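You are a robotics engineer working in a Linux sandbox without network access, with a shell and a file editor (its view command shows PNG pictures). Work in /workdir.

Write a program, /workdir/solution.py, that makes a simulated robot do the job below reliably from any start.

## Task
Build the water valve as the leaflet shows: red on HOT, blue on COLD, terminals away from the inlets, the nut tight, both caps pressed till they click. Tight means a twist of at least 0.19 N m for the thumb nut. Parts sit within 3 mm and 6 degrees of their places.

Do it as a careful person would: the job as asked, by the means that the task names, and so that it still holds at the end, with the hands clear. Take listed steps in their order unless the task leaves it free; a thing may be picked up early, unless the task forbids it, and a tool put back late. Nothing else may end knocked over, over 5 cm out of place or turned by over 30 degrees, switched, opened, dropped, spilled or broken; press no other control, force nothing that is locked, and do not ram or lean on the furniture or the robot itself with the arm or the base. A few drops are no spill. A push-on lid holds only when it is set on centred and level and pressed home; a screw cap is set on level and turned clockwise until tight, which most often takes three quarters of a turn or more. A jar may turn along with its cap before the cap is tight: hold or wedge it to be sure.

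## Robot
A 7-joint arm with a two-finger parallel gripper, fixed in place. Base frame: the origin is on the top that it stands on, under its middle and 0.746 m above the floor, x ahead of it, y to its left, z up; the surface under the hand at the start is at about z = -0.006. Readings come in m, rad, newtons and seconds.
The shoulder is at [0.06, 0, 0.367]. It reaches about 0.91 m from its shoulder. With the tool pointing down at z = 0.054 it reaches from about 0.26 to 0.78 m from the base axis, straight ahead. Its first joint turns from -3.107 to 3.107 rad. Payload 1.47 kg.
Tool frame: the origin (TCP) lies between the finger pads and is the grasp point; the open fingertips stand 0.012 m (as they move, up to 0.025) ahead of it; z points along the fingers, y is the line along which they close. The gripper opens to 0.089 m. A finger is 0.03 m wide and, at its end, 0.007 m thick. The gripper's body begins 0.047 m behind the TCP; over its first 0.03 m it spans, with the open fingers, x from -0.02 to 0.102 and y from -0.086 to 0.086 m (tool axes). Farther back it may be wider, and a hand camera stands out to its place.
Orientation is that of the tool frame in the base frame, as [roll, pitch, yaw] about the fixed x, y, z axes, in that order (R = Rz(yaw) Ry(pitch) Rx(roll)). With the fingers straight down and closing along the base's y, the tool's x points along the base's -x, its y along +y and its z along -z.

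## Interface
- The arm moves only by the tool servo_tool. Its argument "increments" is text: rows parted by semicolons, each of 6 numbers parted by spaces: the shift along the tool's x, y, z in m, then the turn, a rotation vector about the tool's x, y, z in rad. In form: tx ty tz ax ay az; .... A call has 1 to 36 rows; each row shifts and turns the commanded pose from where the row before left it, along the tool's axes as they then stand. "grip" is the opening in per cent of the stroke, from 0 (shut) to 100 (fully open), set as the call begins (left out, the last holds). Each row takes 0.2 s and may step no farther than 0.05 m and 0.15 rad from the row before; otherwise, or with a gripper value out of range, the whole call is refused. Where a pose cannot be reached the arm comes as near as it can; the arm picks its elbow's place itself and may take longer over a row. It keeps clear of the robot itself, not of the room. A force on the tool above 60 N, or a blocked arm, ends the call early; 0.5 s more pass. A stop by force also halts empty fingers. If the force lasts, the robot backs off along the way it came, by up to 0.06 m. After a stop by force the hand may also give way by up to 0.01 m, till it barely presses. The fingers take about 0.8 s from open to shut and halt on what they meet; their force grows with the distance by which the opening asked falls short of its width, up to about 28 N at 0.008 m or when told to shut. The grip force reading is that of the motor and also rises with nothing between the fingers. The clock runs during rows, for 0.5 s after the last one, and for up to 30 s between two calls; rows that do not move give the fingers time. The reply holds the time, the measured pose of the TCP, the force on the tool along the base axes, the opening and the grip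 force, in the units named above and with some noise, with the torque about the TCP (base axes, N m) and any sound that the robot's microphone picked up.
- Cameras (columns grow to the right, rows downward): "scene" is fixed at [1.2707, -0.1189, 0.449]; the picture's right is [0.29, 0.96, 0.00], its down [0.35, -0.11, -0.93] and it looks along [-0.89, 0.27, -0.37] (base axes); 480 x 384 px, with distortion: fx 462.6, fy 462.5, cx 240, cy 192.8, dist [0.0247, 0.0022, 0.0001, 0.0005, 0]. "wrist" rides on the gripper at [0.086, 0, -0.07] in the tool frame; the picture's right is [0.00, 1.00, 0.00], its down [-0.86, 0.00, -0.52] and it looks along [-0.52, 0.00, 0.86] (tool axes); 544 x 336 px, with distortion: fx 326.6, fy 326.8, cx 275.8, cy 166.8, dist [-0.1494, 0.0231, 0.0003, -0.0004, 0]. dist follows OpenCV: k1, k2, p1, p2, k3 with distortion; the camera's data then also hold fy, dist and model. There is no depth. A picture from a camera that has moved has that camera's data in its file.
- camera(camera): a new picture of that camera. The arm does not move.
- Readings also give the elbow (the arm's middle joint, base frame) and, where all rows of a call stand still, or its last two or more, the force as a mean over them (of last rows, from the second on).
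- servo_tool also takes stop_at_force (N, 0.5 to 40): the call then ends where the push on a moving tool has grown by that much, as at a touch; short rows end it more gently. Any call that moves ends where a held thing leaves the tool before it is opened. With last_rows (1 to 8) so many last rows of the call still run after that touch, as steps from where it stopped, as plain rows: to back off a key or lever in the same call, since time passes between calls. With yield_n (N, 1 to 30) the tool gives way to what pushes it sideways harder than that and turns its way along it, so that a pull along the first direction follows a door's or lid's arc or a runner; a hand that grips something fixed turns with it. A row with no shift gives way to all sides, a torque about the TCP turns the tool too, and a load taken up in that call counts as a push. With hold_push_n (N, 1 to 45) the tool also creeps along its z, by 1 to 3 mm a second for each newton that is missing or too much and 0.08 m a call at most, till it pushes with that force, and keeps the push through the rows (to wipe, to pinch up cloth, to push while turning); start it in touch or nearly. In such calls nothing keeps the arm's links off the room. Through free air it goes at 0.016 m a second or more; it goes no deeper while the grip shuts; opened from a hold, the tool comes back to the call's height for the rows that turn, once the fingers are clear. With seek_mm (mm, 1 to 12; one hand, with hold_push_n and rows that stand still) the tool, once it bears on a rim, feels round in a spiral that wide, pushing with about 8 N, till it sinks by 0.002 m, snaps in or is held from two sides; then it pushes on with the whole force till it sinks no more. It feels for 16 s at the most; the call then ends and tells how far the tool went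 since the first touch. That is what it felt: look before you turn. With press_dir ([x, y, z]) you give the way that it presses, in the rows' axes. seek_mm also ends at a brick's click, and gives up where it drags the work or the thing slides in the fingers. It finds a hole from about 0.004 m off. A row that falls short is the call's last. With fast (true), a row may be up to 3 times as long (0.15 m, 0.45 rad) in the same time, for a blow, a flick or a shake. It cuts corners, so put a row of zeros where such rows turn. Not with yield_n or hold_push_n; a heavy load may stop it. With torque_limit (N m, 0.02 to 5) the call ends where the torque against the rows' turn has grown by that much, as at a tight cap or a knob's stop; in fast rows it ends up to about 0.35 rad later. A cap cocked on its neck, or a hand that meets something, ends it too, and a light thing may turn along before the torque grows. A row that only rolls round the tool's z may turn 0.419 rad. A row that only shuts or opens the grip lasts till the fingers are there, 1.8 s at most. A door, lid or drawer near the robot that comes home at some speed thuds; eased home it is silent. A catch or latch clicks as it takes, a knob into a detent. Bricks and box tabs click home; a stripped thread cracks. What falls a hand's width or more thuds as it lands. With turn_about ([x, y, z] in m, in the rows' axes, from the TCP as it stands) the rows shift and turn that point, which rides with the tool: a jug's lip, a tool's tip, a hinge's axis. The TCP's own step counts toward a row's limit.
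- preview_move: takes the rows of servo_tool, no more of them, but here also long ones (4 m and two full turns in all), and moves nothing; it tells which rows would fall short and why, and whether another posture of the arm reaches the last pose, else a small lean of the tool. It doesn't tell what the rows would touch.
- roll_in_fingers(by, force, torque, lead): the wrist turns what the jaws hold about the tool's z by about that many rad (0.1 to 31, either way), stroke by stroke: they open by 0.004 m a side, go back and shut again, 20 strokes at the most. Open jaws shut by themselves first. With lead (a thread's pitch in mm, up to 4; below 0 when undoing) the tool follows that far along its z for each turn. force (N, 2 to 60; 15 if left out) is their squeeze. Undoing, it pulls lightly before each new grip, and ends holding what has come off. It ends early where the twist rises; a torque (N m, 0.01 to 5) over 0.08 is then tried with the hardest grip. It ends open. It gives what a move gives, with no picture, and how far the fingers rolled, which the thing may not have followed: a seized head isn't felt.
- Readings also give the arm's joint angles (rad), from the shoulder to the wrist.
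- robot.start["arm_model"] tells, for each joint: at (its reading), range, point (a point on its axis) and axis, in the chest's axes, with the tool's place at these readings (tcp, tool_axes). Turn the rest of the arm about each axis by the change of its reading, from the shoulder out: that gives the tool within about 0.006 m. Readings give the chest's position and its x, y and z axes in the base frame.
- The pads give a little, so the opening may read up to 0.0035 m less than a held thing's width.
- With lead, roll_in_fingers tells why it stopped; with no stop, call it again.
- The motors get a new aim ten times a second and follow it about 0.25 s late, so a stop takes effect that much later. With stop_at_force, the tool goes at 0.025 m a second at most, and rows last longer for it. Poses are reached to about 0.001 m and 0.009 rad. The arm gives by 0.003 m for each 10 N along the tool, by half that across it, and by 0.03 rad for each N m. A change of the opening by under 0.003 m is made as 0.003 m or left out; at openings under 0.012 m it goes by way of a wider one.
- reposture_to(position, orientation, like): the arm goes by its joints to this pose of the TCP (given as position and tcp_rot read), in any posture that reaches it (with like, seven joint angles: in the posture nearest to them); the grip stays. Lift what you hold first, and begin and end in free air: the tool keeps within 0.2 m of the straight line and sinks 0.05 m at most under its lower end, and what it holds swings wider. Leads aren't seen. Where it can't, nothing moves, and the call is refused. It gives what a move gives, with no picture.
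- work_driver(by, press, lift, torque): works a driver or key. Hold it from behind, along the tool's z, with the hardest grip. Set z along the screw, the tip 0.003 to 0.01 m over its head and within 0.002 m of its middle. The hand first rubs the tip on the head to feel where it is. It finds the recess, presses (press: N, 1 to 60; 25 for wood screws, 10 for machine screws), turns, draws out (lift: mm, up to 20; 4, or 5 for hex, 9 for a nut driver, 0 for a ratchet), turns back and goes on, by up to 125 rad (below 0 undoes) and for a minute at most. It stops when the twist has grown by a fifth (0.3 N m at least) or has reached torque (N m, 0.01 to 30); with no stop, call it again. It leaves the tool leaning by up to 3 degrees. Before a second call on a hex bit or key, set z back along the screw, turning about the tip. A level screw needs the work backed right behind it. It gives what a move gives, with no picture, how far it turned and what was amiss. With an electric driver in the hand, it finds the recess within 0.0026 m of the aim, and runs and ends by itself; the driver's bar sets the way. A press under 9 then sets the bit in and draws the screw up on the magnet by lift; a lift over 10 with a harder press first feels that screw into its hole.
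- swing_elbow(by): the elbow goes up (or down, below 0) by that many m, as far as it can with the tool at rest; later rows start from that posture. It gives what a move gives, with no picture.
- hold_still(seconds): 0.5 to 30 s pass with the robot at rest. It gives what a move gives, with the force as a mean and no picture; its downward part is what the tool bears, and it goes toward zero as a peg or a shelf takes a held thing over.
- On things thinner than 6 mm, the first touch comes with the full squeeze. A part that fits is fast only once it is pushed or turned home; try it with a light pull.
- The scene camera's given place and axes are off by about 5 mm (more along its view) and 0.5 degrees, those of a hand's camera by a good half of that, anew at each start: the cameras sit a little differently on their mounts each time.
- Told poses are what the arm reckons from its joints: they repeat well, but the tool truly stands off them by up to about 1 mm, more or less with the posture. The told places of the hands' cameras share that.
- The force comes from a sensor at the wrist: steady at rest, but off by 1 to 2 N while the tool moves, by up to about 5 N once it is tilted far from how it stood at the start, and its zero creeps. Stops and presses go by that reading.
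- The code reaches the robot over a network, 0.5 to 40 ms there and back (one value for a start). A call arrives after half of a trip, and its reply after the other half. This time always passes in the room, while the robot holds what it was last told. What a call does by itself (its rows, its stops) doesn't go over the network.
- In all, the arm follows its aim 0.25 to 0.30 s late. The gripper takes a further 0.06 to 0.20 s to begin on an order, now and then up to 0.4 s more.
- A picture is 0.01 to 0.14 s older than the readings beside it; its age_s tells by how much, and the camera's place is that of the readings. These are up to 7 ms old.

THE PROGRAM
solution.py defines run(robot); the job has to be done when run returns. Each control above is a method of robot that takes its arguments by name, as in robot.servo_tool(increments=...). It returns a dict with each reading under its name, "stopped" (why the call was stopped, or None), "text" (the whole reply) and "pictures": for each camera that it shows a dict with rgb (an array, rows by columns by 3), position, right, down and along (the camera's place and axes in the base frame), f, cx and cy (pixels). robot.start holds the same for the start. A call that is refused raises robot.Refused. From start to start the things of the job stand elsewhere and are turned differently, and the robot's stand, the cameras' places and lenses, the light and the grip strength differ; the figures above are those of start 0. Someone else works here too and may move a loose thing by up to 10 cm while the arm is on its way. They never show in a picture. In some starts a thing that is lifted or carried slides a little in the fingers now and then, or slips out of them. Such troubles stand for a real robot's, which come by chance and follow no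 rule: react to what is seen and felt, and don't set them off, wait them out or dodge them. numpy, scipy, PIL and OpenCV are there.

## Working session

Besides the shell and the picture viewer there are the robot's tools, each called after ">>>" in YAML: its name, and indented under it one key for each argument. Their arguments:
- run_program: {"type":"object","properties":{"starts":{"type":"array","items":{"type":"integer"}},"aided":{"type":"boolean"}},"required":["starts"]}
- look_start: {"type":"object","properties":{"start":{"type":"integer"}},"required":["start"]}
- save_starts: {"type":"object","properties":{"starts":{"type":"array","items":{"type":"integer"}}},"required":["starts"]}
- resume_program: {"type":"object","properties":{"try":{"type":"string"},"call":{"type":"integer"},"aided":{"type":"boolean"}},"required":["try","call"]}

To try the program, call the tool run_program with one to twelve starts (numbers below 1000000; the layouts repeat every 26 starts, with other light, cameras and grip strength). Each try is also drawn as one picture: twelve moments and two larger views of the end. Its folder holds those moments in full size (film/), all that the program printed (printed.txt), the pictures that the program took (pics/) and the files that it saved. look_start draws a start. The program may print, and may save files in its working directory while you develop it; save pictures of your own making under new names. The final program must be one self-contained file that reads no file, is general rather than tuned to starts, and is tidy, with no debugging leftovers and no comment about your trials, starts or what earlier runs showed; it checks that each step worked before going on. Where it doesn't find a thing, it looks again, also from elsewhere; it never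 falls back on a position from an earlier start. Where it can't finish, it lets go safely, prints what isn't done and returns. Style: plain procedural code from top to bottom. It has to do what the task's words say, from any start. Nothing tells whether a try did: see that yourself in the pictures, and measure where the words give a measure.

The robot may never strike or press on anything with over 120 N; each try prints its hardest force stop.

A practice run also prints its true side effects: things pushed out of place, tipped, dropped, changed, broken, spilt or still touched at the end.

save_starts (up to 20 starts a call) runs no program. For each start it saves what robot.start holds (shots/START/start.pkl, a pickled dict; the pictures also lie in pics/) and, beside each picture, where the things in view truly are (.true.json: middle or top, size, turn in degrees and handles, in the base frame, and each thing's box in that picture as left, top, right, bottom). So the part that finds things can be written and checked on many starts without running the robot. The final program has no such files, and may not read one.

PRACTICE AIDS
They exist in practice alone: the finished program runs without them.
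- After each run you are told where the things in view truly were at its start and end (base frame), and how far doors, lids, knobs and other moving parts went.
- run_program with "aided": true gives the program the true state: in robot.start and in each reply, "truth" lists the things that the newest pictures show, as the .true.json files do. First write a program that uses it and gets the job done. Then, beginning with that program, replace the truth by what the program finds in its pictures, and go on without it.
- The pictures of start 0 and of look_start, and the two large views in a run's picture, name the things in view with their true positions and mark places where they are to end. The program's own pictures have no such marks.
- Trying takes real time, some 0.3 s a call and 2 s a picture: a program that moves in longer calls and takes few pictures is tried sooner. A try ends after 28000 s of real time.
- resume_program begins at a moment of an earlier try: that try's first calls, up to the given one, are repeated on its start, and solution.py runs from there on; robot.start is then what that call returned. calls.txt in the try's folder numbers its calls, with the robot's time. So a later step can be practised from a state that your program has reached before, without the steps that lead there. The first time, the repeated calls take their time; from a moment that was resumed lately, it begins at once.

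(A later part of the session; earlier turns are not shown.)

>>> run_program:
  starts: [165,166,167,168,169,170,171,172,173,174,175,176]

```text
start 165: the program ran to its end; ended at 1120 s after 667 calls; force stops 0; side effects: none; picture: runs/054_start165/film.png
truly, at the start (base frame, m): valve diaphragm middle [0.29, -0.025, 0.008], turned 49.0 degrees; valve plunger middle [0.439, 0.134, 0.016], turned 28.0 degrees; guide tube middle [0.57, -0.117, 0.027], turned 170.0 degrees; red solenoid middle [0.681, -0.335, 0.013], turned 11.0 degrees; inlet screen middle [0.237, 0.201, 0.011], turned 0.0 degrees; valve diaphragm middle [0.224, 0.014, 0.008], turned 122.0 degrees; valve plunger middle [0.253, 0.12, 0.016], turned -150.0 degrees; guide tube middle [0.302, 0.236, 0.027], turned 124.0 degrees; blue solenoid middle [0.556, -0.302, 0.013], turned 130.0 degrees; inlet screen middle [0.479, 0.063, 0.011], turned -40.0 degrees; yoke plate middle [0.67, -0.096, 0.013], turned -40.0 degrees; red dust cap middle [0.311, -0.206, 0.013], turned -140.0 degrees; blue dust cap middle [0.63, -0.193, 0.013], turned -126.0 degrees; thumb nut middle [0.311, -0.098, 0.008], turned 141.0 degrees; plunger holder middle [0.343, 0.14, 0.016], turned -41.0 degrees; leaflet middle [0.62, 0.206, 0.132], turned -48.0 degrees
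truly, at the end (base frame, m): guide tube middle [0.475, -0.036, 0.066], turned 159.0 degrees; red solenoid middle [0.436, 0.007, 0.07], turned -41.0 degrees; guide tube middle [0.431, 0.002, 0.066], turned 48.0 degrees; blue solenoid middle [0.48, -0.031, 0.071], turned -41.0 degrees; yoke plate middle [0.453, -0.018, 0.085], turned -41.0 degrees; red dust cap middle [0.396, -0.038, 0.063], turned -51.0 degrees; blue dust cap middle [0.44, -0.076, 0.063], turned -52.0 degrees; thumb nut middle [0.452, -0.017, 0.095], turned 67.0 degrees; plunger holder middle [0.343, 0.14, 0.016], turned -41.0 degrees; plate rest middle [0.67, -0.096, 0.006], turned -40.0 degrees; leaflet middle [0.62, 0.206, 0.132], turned -48.0 degrees
guide tube: it is no longer where it was seen; trying again
All parts are fitted.

start 166: the program ran to its end; ended at 1075 s after 638 calls; force stops 0; side effects: none; picture: runs/054_start166/film.png
truly, at the start (base frame, m): valve diaphragm middle [0.289, 0.097, 0.002], turned 155.0 degrees; valve plunger middle [0.41, 0.184, 0.009], turned 172.0 degrees; guide tube middle [0.366, 0.399, 0.021], turned -150.0 degrees; red solenoid middle [0.779, 0.23, 0.006], turned -150.0 degrees; inlet screen middle [0.221, 0.167, 0.005], turned 93.0 degrees; valve diaphragm middle [0.468, 0.066, 0.002], turned 105.0 degrees; valve plunger middle [0.524, 0.248, 0.009], turned -68.0 degrees; guide tube middle [0.277, 0.25, 0.021], turned 171.0 degrees; blue solenoid middle [0.722, 0.334, 0.006], turned -83.0 degrees; inlet screen middle [0.332, 0.13, 0.005], turned 133.0 degrees; yoke plate middle [0.578, 0.416, 0.007], turned 11.0 degrees; red dust cap middle [0.534, 0.183, 0.006], turned 27.0 degrees; blue dust cap middle [0.624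, 0.266, 0.006], turned 166.0 degrees; thumb nut middle [0.398, 0.137, 0.002], turned 21.0 degrees; plunger holder middle [0.235, 0.352, 0.0], turned 4.0 degrees; leaflet middle [0.397, 0.548, 0.126], turned 4.0 degrees
truly, at the end (base frame, m): guide tube middle [0.452, 0.318, 0.06], turned -163.0 degrees; red solenoid middle [0.394, 0.322, 0.064], turned 4.0 degrees; guide tube middle [0.394, 0.314, 0.06], turned 147.0 degrees; blue solenoid middle [0.452, 0.325, 0.064], turned 3.0 degrees; yoke plate middle [0.423, 0.316, 0.079], turned 4.0 degrees; red dust cap middle [0.397, 0.262, 0.056], turned 103.0 degrees; blue dust cap middle [0.455, 0.266, 0.056], turned -131.0 degrees; thumb nut middle [0.423, 0.316, 0.089], turned -20.0 degrees; plate rest middle [0.578, 0.416, -0.001], turned 11.0 degrees; plunger holder middle [0.235, 0.352, 0.0], turned 4.0 degrees; leaflet middle [0.397, 0.548, 0.126], turned 4.0 degrees
All parts are fitted.

start 167: the program ran to its end; ended at 1119 s after 678 calls; force stops 0; side effects: none; picture: runs/054_start167/film.png
truly, at the start (base frame, m): valve diaphragm middle [0.453, 0.361, 0.003], turned -19.0 degrees; valve plunger middle [0.45, 0.087, 0.01], turned 170.0 degrees; guide tube middle [0.307, 0.145, 0.022], turned 85.0 degrees; red solenoid middle [0.773, 0.198, 0.007], turned 48.0 degrees; inlet screen middle [0.107, 0.368, 0.006], turned 46.0 degrees; valve diaphragm middle [0.371, 0.021, 0.003], turned -67.0 degrees; valve plunger middle [0.443, 0.15, 0.01], turned -59.0 degrees; guide tube middle [0.21, 0.119, 0.022], turned 31.0 degrees; blue solenoid middle [0.294, 0.238, 0.007], turned 18.0 degrees; inlet screen middle [0.283, 0.379, 0.006], turned 173.0 degrees; yoke plate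 middle [0.531, 0.4, 0.008], turned 0.0 degrees; red dust cap middle [0.727, 0.328, 0.007], turned 97.0 degrees; blue dust cap middle [0.559, 0.322, 0.007], turned -107.0 degrees; thumb nut middle [0.672, 0.321, 0.003], turned 165.0 degrees; leaflet middle [0.402, 0.552, 0.127], turned 5.0 degrees; plate rest middle [0.531, 0.4, 0.0], turned 0.0 degrees
truly, at the end (base frame, m): guide tube middle [0.406, 0.28, 0.061], turned 76.0 degrees; red solenoid middle [0.406, 0.288, 0.065], turned 0.0 degrees; guide tube middle [0.465, 0.28, 0.061], turned 34.0 degrees; blue solenoid middle [0.465, 0.288, 0.065], turned 0.0 degrees; yoke plate middle [0.436, 0.28, 0.08], turned -1.0 degrees; red dust cap middle [0.407, 0.227, 0.057], turned 161.0 degrees; blue dust cap middle [0.465, 0.228, 0.057], turned -45.0 degrees; thumb nut middle [0.435, 0.28, 0.09], turned 110.0 degrees; plate rest middle [0.531, 0.4, 0.0], turned 0.0 degrees; plunger holder middle [0.25, 0.326, 0.001], turned 0.0 degrees; leaflet middle [0.402, 0.552, 0.127], turned 5.0 degrees
All parts are fitted.

start 168: the program ran to its end; ended at 1135 s after 674 calls; force stops 0; side effects: none; picture: runs/054_start168/film.png
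truly, at the start (base frame, m): valve diaphragm middle [0.134, 0.456, 0.006], turned -156.0 degrees; valve plunger middle [0.378, 0.411, 0.014], turned 15.0 degrees; guide tube middle [0.38, 0.157, 0.025], turned 157.0 degrees; red solenoid middle [0.431, 0.388, 0.011], turned -64.0 degrees; inlet screen middle [0.208, 0.137, 0.009], turned 43.0 degrees; valve diaphragm middle [0.132, 0.281, 0.006], turned -84.0 degrees; valve plunger middle [0.322, 0.209, 0.014], turned -158.0 degrees; guide tube middle [0.452, 0.155, 0.025], turned 95.0 degrees; blue solenoid middle [0.316, 0.089, 0.011], turned -109.0 degrees; inlet screen middle [0.095, 0.39, 0.009], turned -120.0 degrees; yoke plate middle [0.561, 0.298, 0.011], turned 6.0 degrees; red dust cap middle [0.729, 0.454, 0.011], turned 137.0 degrees; blue dust cap middle [0.779, 0.363, 0.011], turned -39.0 degrees; thumb nut middle [0.69, 0.271, 0.006], turned -110.0 degrees; plunger holder middle [0.225, 0.358, 0.014], turned 4.0 degrees; leaflet middle [0.402, 0.577, 0.13], turned 16.0 degrees
truly, at the end (base frame, m): guide tube middle [0.442, 0.325, 0.064], turned 151.0 degrees; red solenoid middle [0.384, 0.329, 0.069], turned 4.0 degrees; guide tube middle [0.384, 0.321, 0.064], turned 99.0 degrees; blue solenoid middle [0.442, 0.333, 0.069], turned 4.0 degrees; yoke plate middle [0.413, 0.323, 0.083], turned 4.0 degrees; red dust cap middle [0.388, 0.269, 0.061], turned -160.0 degrees; blue dust cap middle [0.446, 0.273, 0.061], turned 20.0 degrees; thumb nut middle [0.413, 0.323, 0.093], turned -157.0 degrees; plate rest middle [0.561, 0.298, 0.004], turned 6.0 degrees; plunger holder middle [0.225, 0.358, 0.014], turned 4.0 degrees; leaflet middle [0.402, 0.577, 0.13], turned 16.0 degrees
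All parts are fitted.

start 169: the program ran to its end; ended at 1230 s after 743 calls; force stops 0; side effects: none; picture: runs/054_start169/film.png
truly, at the start (base frame, m): valve diaphragm middle [0.416, -0.163, 0.004], turned -177.0 degrees; valve plunger middle [0.257, -0.245, 0.011], turned -108.0 degrees; guide tube middle [0.47, -0.277, 0.023], turned -93.0 degrees; red solenoid middle [0.75, -0.299, 0.008], turned 91.0 degrees; inlet screen middle [0.316, -0.172, 0.006], turned -8.0 degrees; valve diaphragm middle [0.355, -0.135, 0.004], turned -154.0 degrees; valve plunger middle [0.392, -0.042, 0.011], turned 102.0 degrees; guide tube middle [0.297, 0.168, 0.023], turned 106.0 degrees; blue solenoid middle [0.608, -0.417, 0.008], turned 159.0 degrees; inlet screen middle [0.461, 0.012, 0.006], turned 171.0 degrees; yoke plate middle [0.695, -0.219, 0.009], turned -72.0 degrees; red dust cap middle [0.409, -0.252, 0.008], turned 139.0 degrees; blue dust cap middle [0.665, -0.337, 0.008], turned 149.0 degrees; thumb nut middle [0.434, -0.375, 0.004], turned 101.0 degrees; plunger holder middle [0.393, 0.056, 0.002], turned -40.0 degrees; leaflet middle [0.639, 0.069, 0.128], turned -40.0 degrees
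truly, at the end (base frame, m): guide tube middle [0.483, -0.081, 0.062], turned -84.0 degrees; red solenoid middle [0.488, -0.075, 0.066], turned -39.0 degrees; guide tube middle [0.528, -0.118, 0.062], turned 46.0 degrees; blue solenoid middle [0.533, -0.112, 0.066], turned -41.0 degrees; yoke plate middle [0.506, -0.099, 0.08], turned -41.0 degrees; red dust cap middle [0.449, -0.121, 0.058], turned -131.0 degrees; blue dust cap middle [0.494, -0.158, 0.058], turned -132.0 degrees; thumb nut middle [0.505, -0.099, 0.09], turned 64.0 degrees; plate rest middle [0.695, -0.219, 0.001], turned -72.0 degrees; leaflet middle [0.639, 0.069, 0.128], turned -40.0 degrees; plunger holder middle [0.393, 0.056, 0.002], turned -40.0 degrees
blue solenoid: it slipped out of the fingers; trying again
All parts are fitted.

start 170: the program ran to its end; ended at 1047 s after 620 calls; force stops 0; side effects: none; picture: runs/054_start170/film.png
truly, at the start (base frame, m): valve diaphragm middle [0.582, 0.362, 0.001], turned 40.0 degrees; valve plunger middle [0.402, 0.107, 0.008], turned 31.0 degrees; guide tube middle [0.392, 0.193, 0.02], turned -72.0 degrees; red solenoid middle [0.51, 0.1, 0.005], turned 5.0 degrees; inlet screen middle [0.238, 0.393, 0.003], turned 30.0 degrees; valve diaphragm middle [0.289, 0.17, 0.001], turned 141.0 degrees; valve plunger middle [0.366, 0.046, 0.008], turned -174.0 degrees; guide tube middle [0.509, 0.356, 0.02], turned 74.0 degrees; blue solenoid middle [0.571, 0.038, 0.005], turned 126.0 degrees; inlet screen middle [0.433, 0.301, 0.003], turned 174.0 degrees; yoke plate middle [0.779, 0.295, 0.006], turned -7.0 degrees; red dust cap middle [0.864, 0.122, 0.005], turned 10.0 degrees; blue dust cap middle [0.64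, 0.148, 0.005], turned 101.0 degrees; thumb nut middle [0.821, 0.178, 0.001], turned 166.0 degrees; plunger holder middle [0.362, 0.323, -0.001], turned -1.0 degrees; leaflet middle [0.562, 0.528, 0.125], turned 6.0 degrees
truly, at the end (base frame, m): guide tube middle [0.575, 0.271, 0.059], turned -83.0 degrees; red solenoid middle [0.517, 0.28, 0.063], turned -1.0 degrees; guide tube middle [0.517, 0.272, 0.059], turned 42.0 degrees; blue solenoid middle [0.575, 0.279, 0.063], turned -1.0 degrees; yoke plate middle [0.546, 0.271, 0.077], turned -1.0 degrees; red dust cap middle [0.516, 0.22, 0.055], turned 90.0 degrees; blue dust cap middle [0.574, 0.219, 0.055], turned -180.0 degrees; thumb nut middle [0.546, 0.272, 0.087], turned 121.0 degrees; plate rest middle [0.779, 0.295, -0.002], turned -7.0 degrees; plunger holder middle [0.362, 0.323, -0.001], turned -1.0 degrees; leaflet middle [0.562, 0.528, 0.125], turned 6.0 degrees
All parts are fitted.

start 171: the program ran to its end; ended at 1085 s after 634 calls; force stops 0; side effects: none; picture: runs/054_start171/film.png
truly, at the start (base frame, m): valve diaphragm middle [0.111, 0.431, -0.001], turned -68.0 degrees; valve plunger middle [0.357, 0.112, 0.006], turned 146.0 degrees; guide tube middle [0.245, 0.152, 0.018], turned 77.0 degrees; red solenoid middle [0.624, 0.226, 0.003], turned 32.0 degrees; inlet screen middle [0.403, -0.026, 0.002], turned -6.0 degrees; valve diaphragm middle [0.293, 0.222, -0.001], turned -106.0 degrees; valve plunger middle [0.171, 0.206, 0.006], turned -38.0 degrees; guide tube middle [0.347, 0.32, 0.018], turned 144.0 degrees; blue solenoid middle [0.543, 0.078, 0.003], turned 111.0 degrees; inlet screen middle [0.346, 0.064, 0.002], turned 58.0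 degrees; yoke plate middle [0.601, 0.312, 0.004], turned -24.0 degrees; red dust cap middle [0.811, 0.283, 0.003], turned 26.0 degrees; blue dust cap middle [0.734, 0.242, 0.003], turned -98.0 degrees; thumb nut middle [0.608, -0.021, -0.001], turned -116.0 degrees; plunger holder middle [0.239, 0.296, -0.003], turned 0.0 degrees
truly, at the end (base frame, m): guide tube middle [0.453, 0.247, 0.057], turned 60.0 degrees; red solenoid middle [0.395, 0.254, 0.061], turned -1.0 degrees; guide tube middle [0.395, 0.247, 0.057], turned 33.0 degrees; blue solenoid middle [0.453, 0.255, 0.061], turned 0.0 degrees; yoke plate middle [0.424, 0.247, 0.076], turned -1.0 degrees; red dust cap middle [0.394, 0.195, 0.053], turned 95.0 degrees; blue dust cap middle [0.452, 0.194, 0.053], turned -28.0 degrees; thumb nut middle [0.424, 0.246, 0.086], turned -154.0 degrees; plate rest middle [0.601, 0.312, -0.004], turned -24.0 degrees; plunger holder middle [0.239, 0.296, -0.003], turned 0.0 degrees; leaflet middle [0.536, 0.469, 0.123], turned 3.0 degrees
yoke plate: it slipped out of the fingers; trying again
All parts are fitted.

start 172: the program ran to its end; ended at 1294 s after 789 calls; force stops 0; side effects: none; picture: runs/054_start172/film.png
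truly, at the start (base frame, m): valve diaphragm middle [0.209, 0.41, 0.003], turned -6.0 degrees; valve plunger middle [0.166, 0.398, 0.01], turned -112.0 degrees; guide tube middle [0.316, 0.092, 0.022], turned 44.0 degrees; red solenoid middle [0.592, 0.236, 0.007], turned 10.0 degrees; inlet screen middle [0.305, -0.004, 0.005], turned -73.0 degrees; valve diaphragm middle [0.339, 0.164, 0.003], turned -67.0 degrees; valve plunger middle [0.374, 0.198, 0.01], turned 45.0 degrees; guide tube middle [0.246, 0.039, 0.022], turned -174.0 degrees; blue solenoid middle [0.47, 0.149, 0.007], turned 119.0 degrees; inlet screen middle [0.355, 0.371, 0.005], turned 34.0 degrees; yoke plate middle [0.507, 0.418, 0.008], turned 26.0 degrees; red dust cap middle [0.489, 0.294, 0.007], turned 94.0 degrees; blue dust cap middle [0.623, 0.081, 0.007], turned -17.0 degrees; thumb nut middle [0.596, 0.373, 0.003], turned -127.0 degrees; leaflet middle [0.269, 0.562, 0.127], turned 4.0 degrees; plunger holder middle [0.15, 0.33, 0.001], turned 2.0 degrees
truly, at the end (base frame, m): guide tube middle [0.308, 0.288, 0.061], turned 47.0 degrees; red solenoid middle [0.308, 0.296, 0.065], turned 2.0 degrees; guide tube middle [0.366, 0.291, 0.061], turned -161.0 degrees; blue solenoid middle [0.366, 0.299, 0.065], turned 2.0 degrees; yoke plate middle [0.337, 0.29, 0.08], turned 2.0 degrees; red dust cap middle [0.31, 0.236, 0.057], turned 163.0 degrees; blue dust cap middle [0.368, 0.238, 0.057], turned 66.0 degrees; thumb nut middle [0.337, 0.289, 0.09], turned -133.0 degrees; plate rest middle [0.507, 0.418, 0.0], turned 26.0 degrees; plunger holder middle [0.15, 0.33, 0.001], turned 2.0 degrees; leaflet middle [0.269, 0.562, 0.127], turned 4.0 degrees
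All parts are fitted.

start 173: the program ran to its end; ended at 1189 s after 729 calls; force stops 0; side effects: none; picture: runs/054_start173/film.png
truly, at the start (base frame, m): valve diaphragm middle [0.55, 0.006, 0.007], turned 107.0 degrees; valve plunger middle [0.433, 0.009, 0.014], turned 134.0 degrees; guide tube middle [0.408, -0.27, 0.026], turned -110.0 degrees; red solenoid middle [0.519, -0.241, 0.011], turned -143.0 degrees; inlet screen middle [0.606, -0.107, 0.01], turned 73.0 degrees; valve diaphragm middle [0.654, 0.104, 0.007], turned -37.0 degrees; valve plunger middle [0.614, -0.159, 0.014], turned 153.0 degrees; guide tube middle [0.533, 0.106, 0.026], turned -79.0 degrees; blue solenoid middle [0.176, -0.066, 0.011], turned 37.0 degrees; inlet screen middle [0.863, -0.171, 0.01], turned 173.0 degrees; yoke plate middle [0.275, -0.202, 0.012], turned -155.0 degrees; red dust cap middle [0.371, -0.117, 0.011], turned -122.0 degrees; blue dust cap middle [0.425, 0.061, 0.011], turned 136.0 degrees; thumb nut middle [0.326, 0.082, 0.007], turned -146.0 degrees
truly, at the end (base frame, m): guide tube middle [0.448, -0.15, 0.065], turned -97.0 degrees; red solenoid middle [0.505, -0.164, 0.069], turned 174.0 degrees; guide tube middle [0.506, -0.156, 0.065], turned -115.0 degrees; blue solenoid middle [0.447, -0.157, 0.069], turned 174.0 degrees; yoke plate middle [0.478, -0.152, 0.084], turned 174.0 degrees; red dust cap middle [0.511, -0.104, 0.061], turned -45.0 degrees; blue dust cap middle [0.454, -0.098, 0.061], turned 31.0 degrees; thumb nut middle [0.477, -0.152, 0.094], turned 100.0 degrees; plate rest middle [0.275, -0.202, 0.004], turned -155.0 degrees; plunger holder middle [0.656, -0.22, 0.014], turned 174.0 degrees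; leaflet middle [0.407, -0.417, 0.131], turned 173.0 degrees
yoke plate: it slipped out of the fingers; trying again
All parts are fitted.

start 174: the program ran to its end; ended at 1041 s after 620 calls; force stops 0; side effects: none; picture: runs/054_start174/film.png
truly, at the start (base frame, m): 
truly, at the end (base frame, m): 
All parts are fitted.

start 175: the program ran to its end; ended at 1312 s after 788 calls; force stops 0; side effects: none; picture: runs/054_start175/film.png
truly, at the start (base frame, m): valve diaphragm middle [0.253, 0.272, 0.007], turned -113.0 degrees; valve plunger middle [0.508, 0.345, 0.014], turned -172.0 degrees; guide tube middle [0.158, 0.221, 0.026], turned 5.0 degrees; red solenoid middle [0.736, 0.352, 0.011], turned -20.0 degrees; inlet screen middle [0.086, 0.409, 0.009], turned 159.0 degrees; valve diaphragm middle [0.439, 0.2, 0.007], turned 107.0 degrees; valve plunger middle [0.439, 0.404, 0.014], turned -136.0 degrees; guide tube middle [0.305, 0.164, 0.026], turned 100.0 degrees; blue solenoid middle [0.391, 0.091, 0.011], turned 132.0 degrees; inlet screen middle [0.135, 0.361, 0.009], turned 170.0 degrees; yoke plate middle [0.602, 0.329, 0.012], turned 25.0 degrees; red dust cap middle [0.367, 0.393, 0.011], turned -71.0 degrees; blue dust cap middle [0.685, 0.159, 0.011], turned 62.0 degrees; thumb nut middle [0.688, 0.261, 0.007], turned -122.0 degrees; plate rest middle [0.602, 0.329, 0.004], turned 25.0 degrees
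truly, at the end (base frame, m): 
plunger: it slipped out of the fingers; trying again
red solenoid: it slipped out of the fingers; trying again
blue cap: it slipped out of the fingers; trying again
All parts are fitted.

start 176: the program ran to its end; ended at 1056 s after 594 calls; force stops 0; side effects: none; picture: runs/054_start176/film.png
truly, at the start (base frame, m): valve diaphragm middle [0.275, 0.079, -0.001], turned 79.0 degrees; valve plunger middle [0.359, 0.017, 0.006], turned -120.0 degrees; guide tube middle [0.507, 0.237, 0.018], turned 92.0 degrees; red solenoid middle [0.538, 0.15, 0.003], turned 103.0 degrees; inlet screen middle [0.152, 0.112, 0.002], turned -31.0 degrees; valve diaphragm middle [0.342, 0.301, -0.001], turned -160.0 degrees; valve plunger middle [0.16, 0.293, 0.006], turned 83.0 degrees; guide tube middle [0.224, 0.16, 0.018], turned 20.0 degrees; blue solenoid middle [0.508, 0.012, 0.003], turned -137.0 degrees; inlet screen middle [0.35, 0.057, 0.002], turned -128.0 degrees; yoke plate middle [0.61, 0.249, 0.004], turned 7.0 degrees; red dust cap middle [0.738, 0.177, 0.003], turned 50.0 degrees; blue dust cap middle [0.408, 0.069, 0.003], turned -41.0 degrees; thumb nut middle [0.663, 0.017, -0.001], turned 86.0 degrees
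truly, at the end (base frame, m): guide tube middle [0.441, 0.179, 0.057], turned 77.0 degrees; red solenoid middle [0.384, 0.192, 0.061], turned -6.0 degrees; guide tube middle [0.383, 0.185, 0.057], turned 14.0 degrees; blue solenoid middle [0.442, 0.187, 0.061], turned -7.0 degrees; yoke plate middle [0.412, 0.182, 0.076], turned -5.0 degrees; red dust cap middle [0.378, 0.133, 0.053], turned 124.0 degrees; blue dust cap middle [0.436, 0.127, 0.053], turned 133.0 degrees; thumb nut middle [0.412, 0.182, 0.086], turned 51.0 degrees; plate rest middle [0.61, 0.249, -0.004], turned 7.0 degrees; plunger holder middle [0.232, 0.247, 0.006], turned -5.0 degrees; leaflet middle [0.544, 0.418, 0.123], turned -7.0 degrees
All parts are fitted.
```

View /workdir/runs/054_start174/film.png

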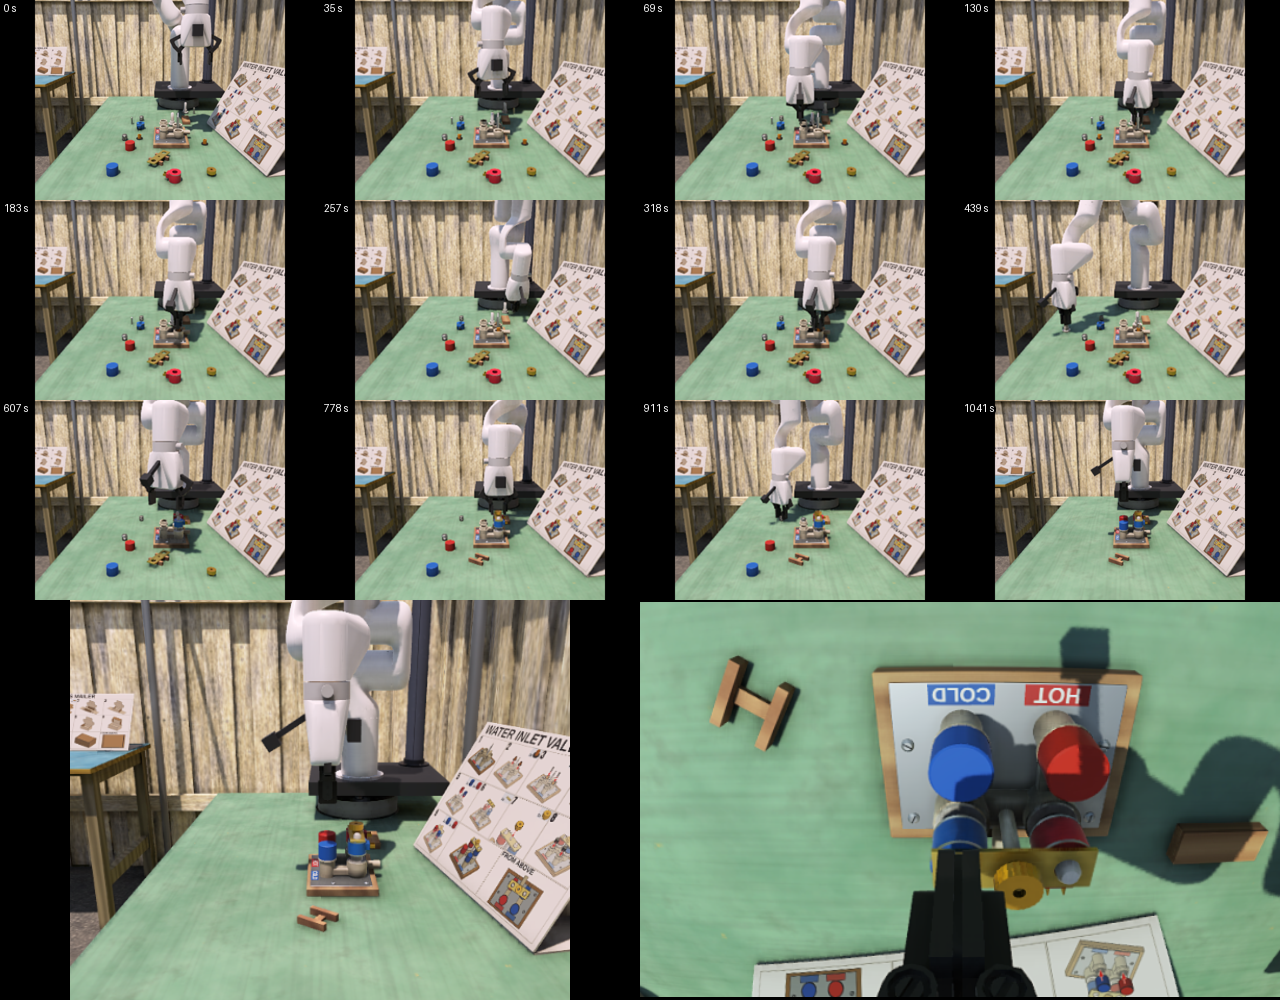

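View /workdir/runs/054_start175/film.png

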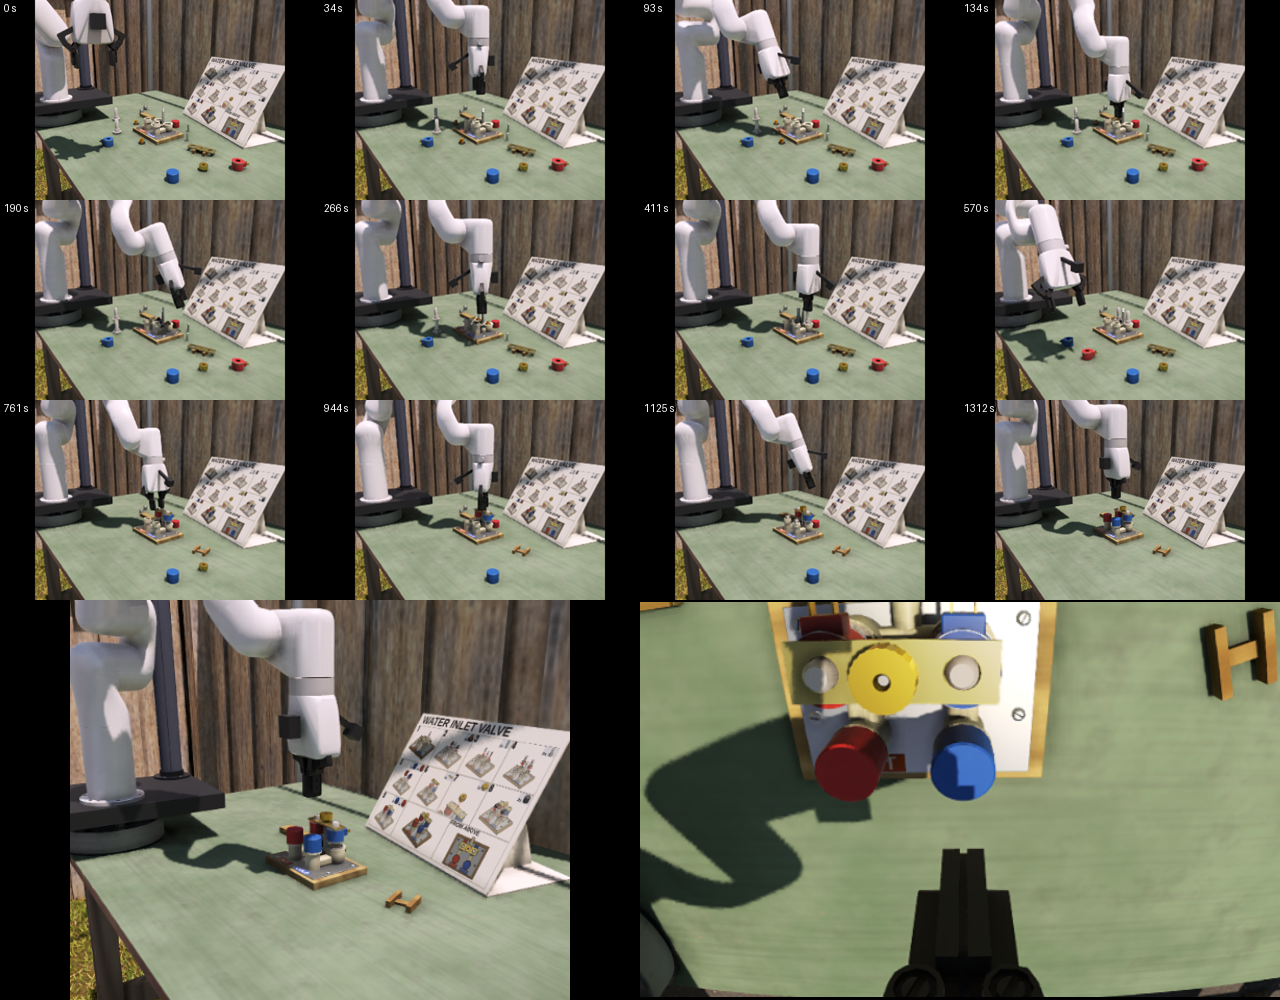

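```bash
cd /workdir; cmp solution.py runs/054_start176/solution.py && cmp solution.py dev/final_054.py && echo same; cat runs/054_*/printed.txt | sort | uniq -c; grep -n "#D\|open(\|pickle\|truth" solution.py
```

```text
same
     12 All parts are fitted.
      1 blue cap: it slipped out of the fingers; trying again
      1 blue solenoid: it slipped out of the fingers; trying again
      1 guide tube: it is no longer where it was seen; trying again
      1 plunger: it slipped out of the fingers; trying again
      1 red solenoid: it slipped out of the fingers; trying again
      2 yoke plate: it slipped out of the fingers; trying again
```

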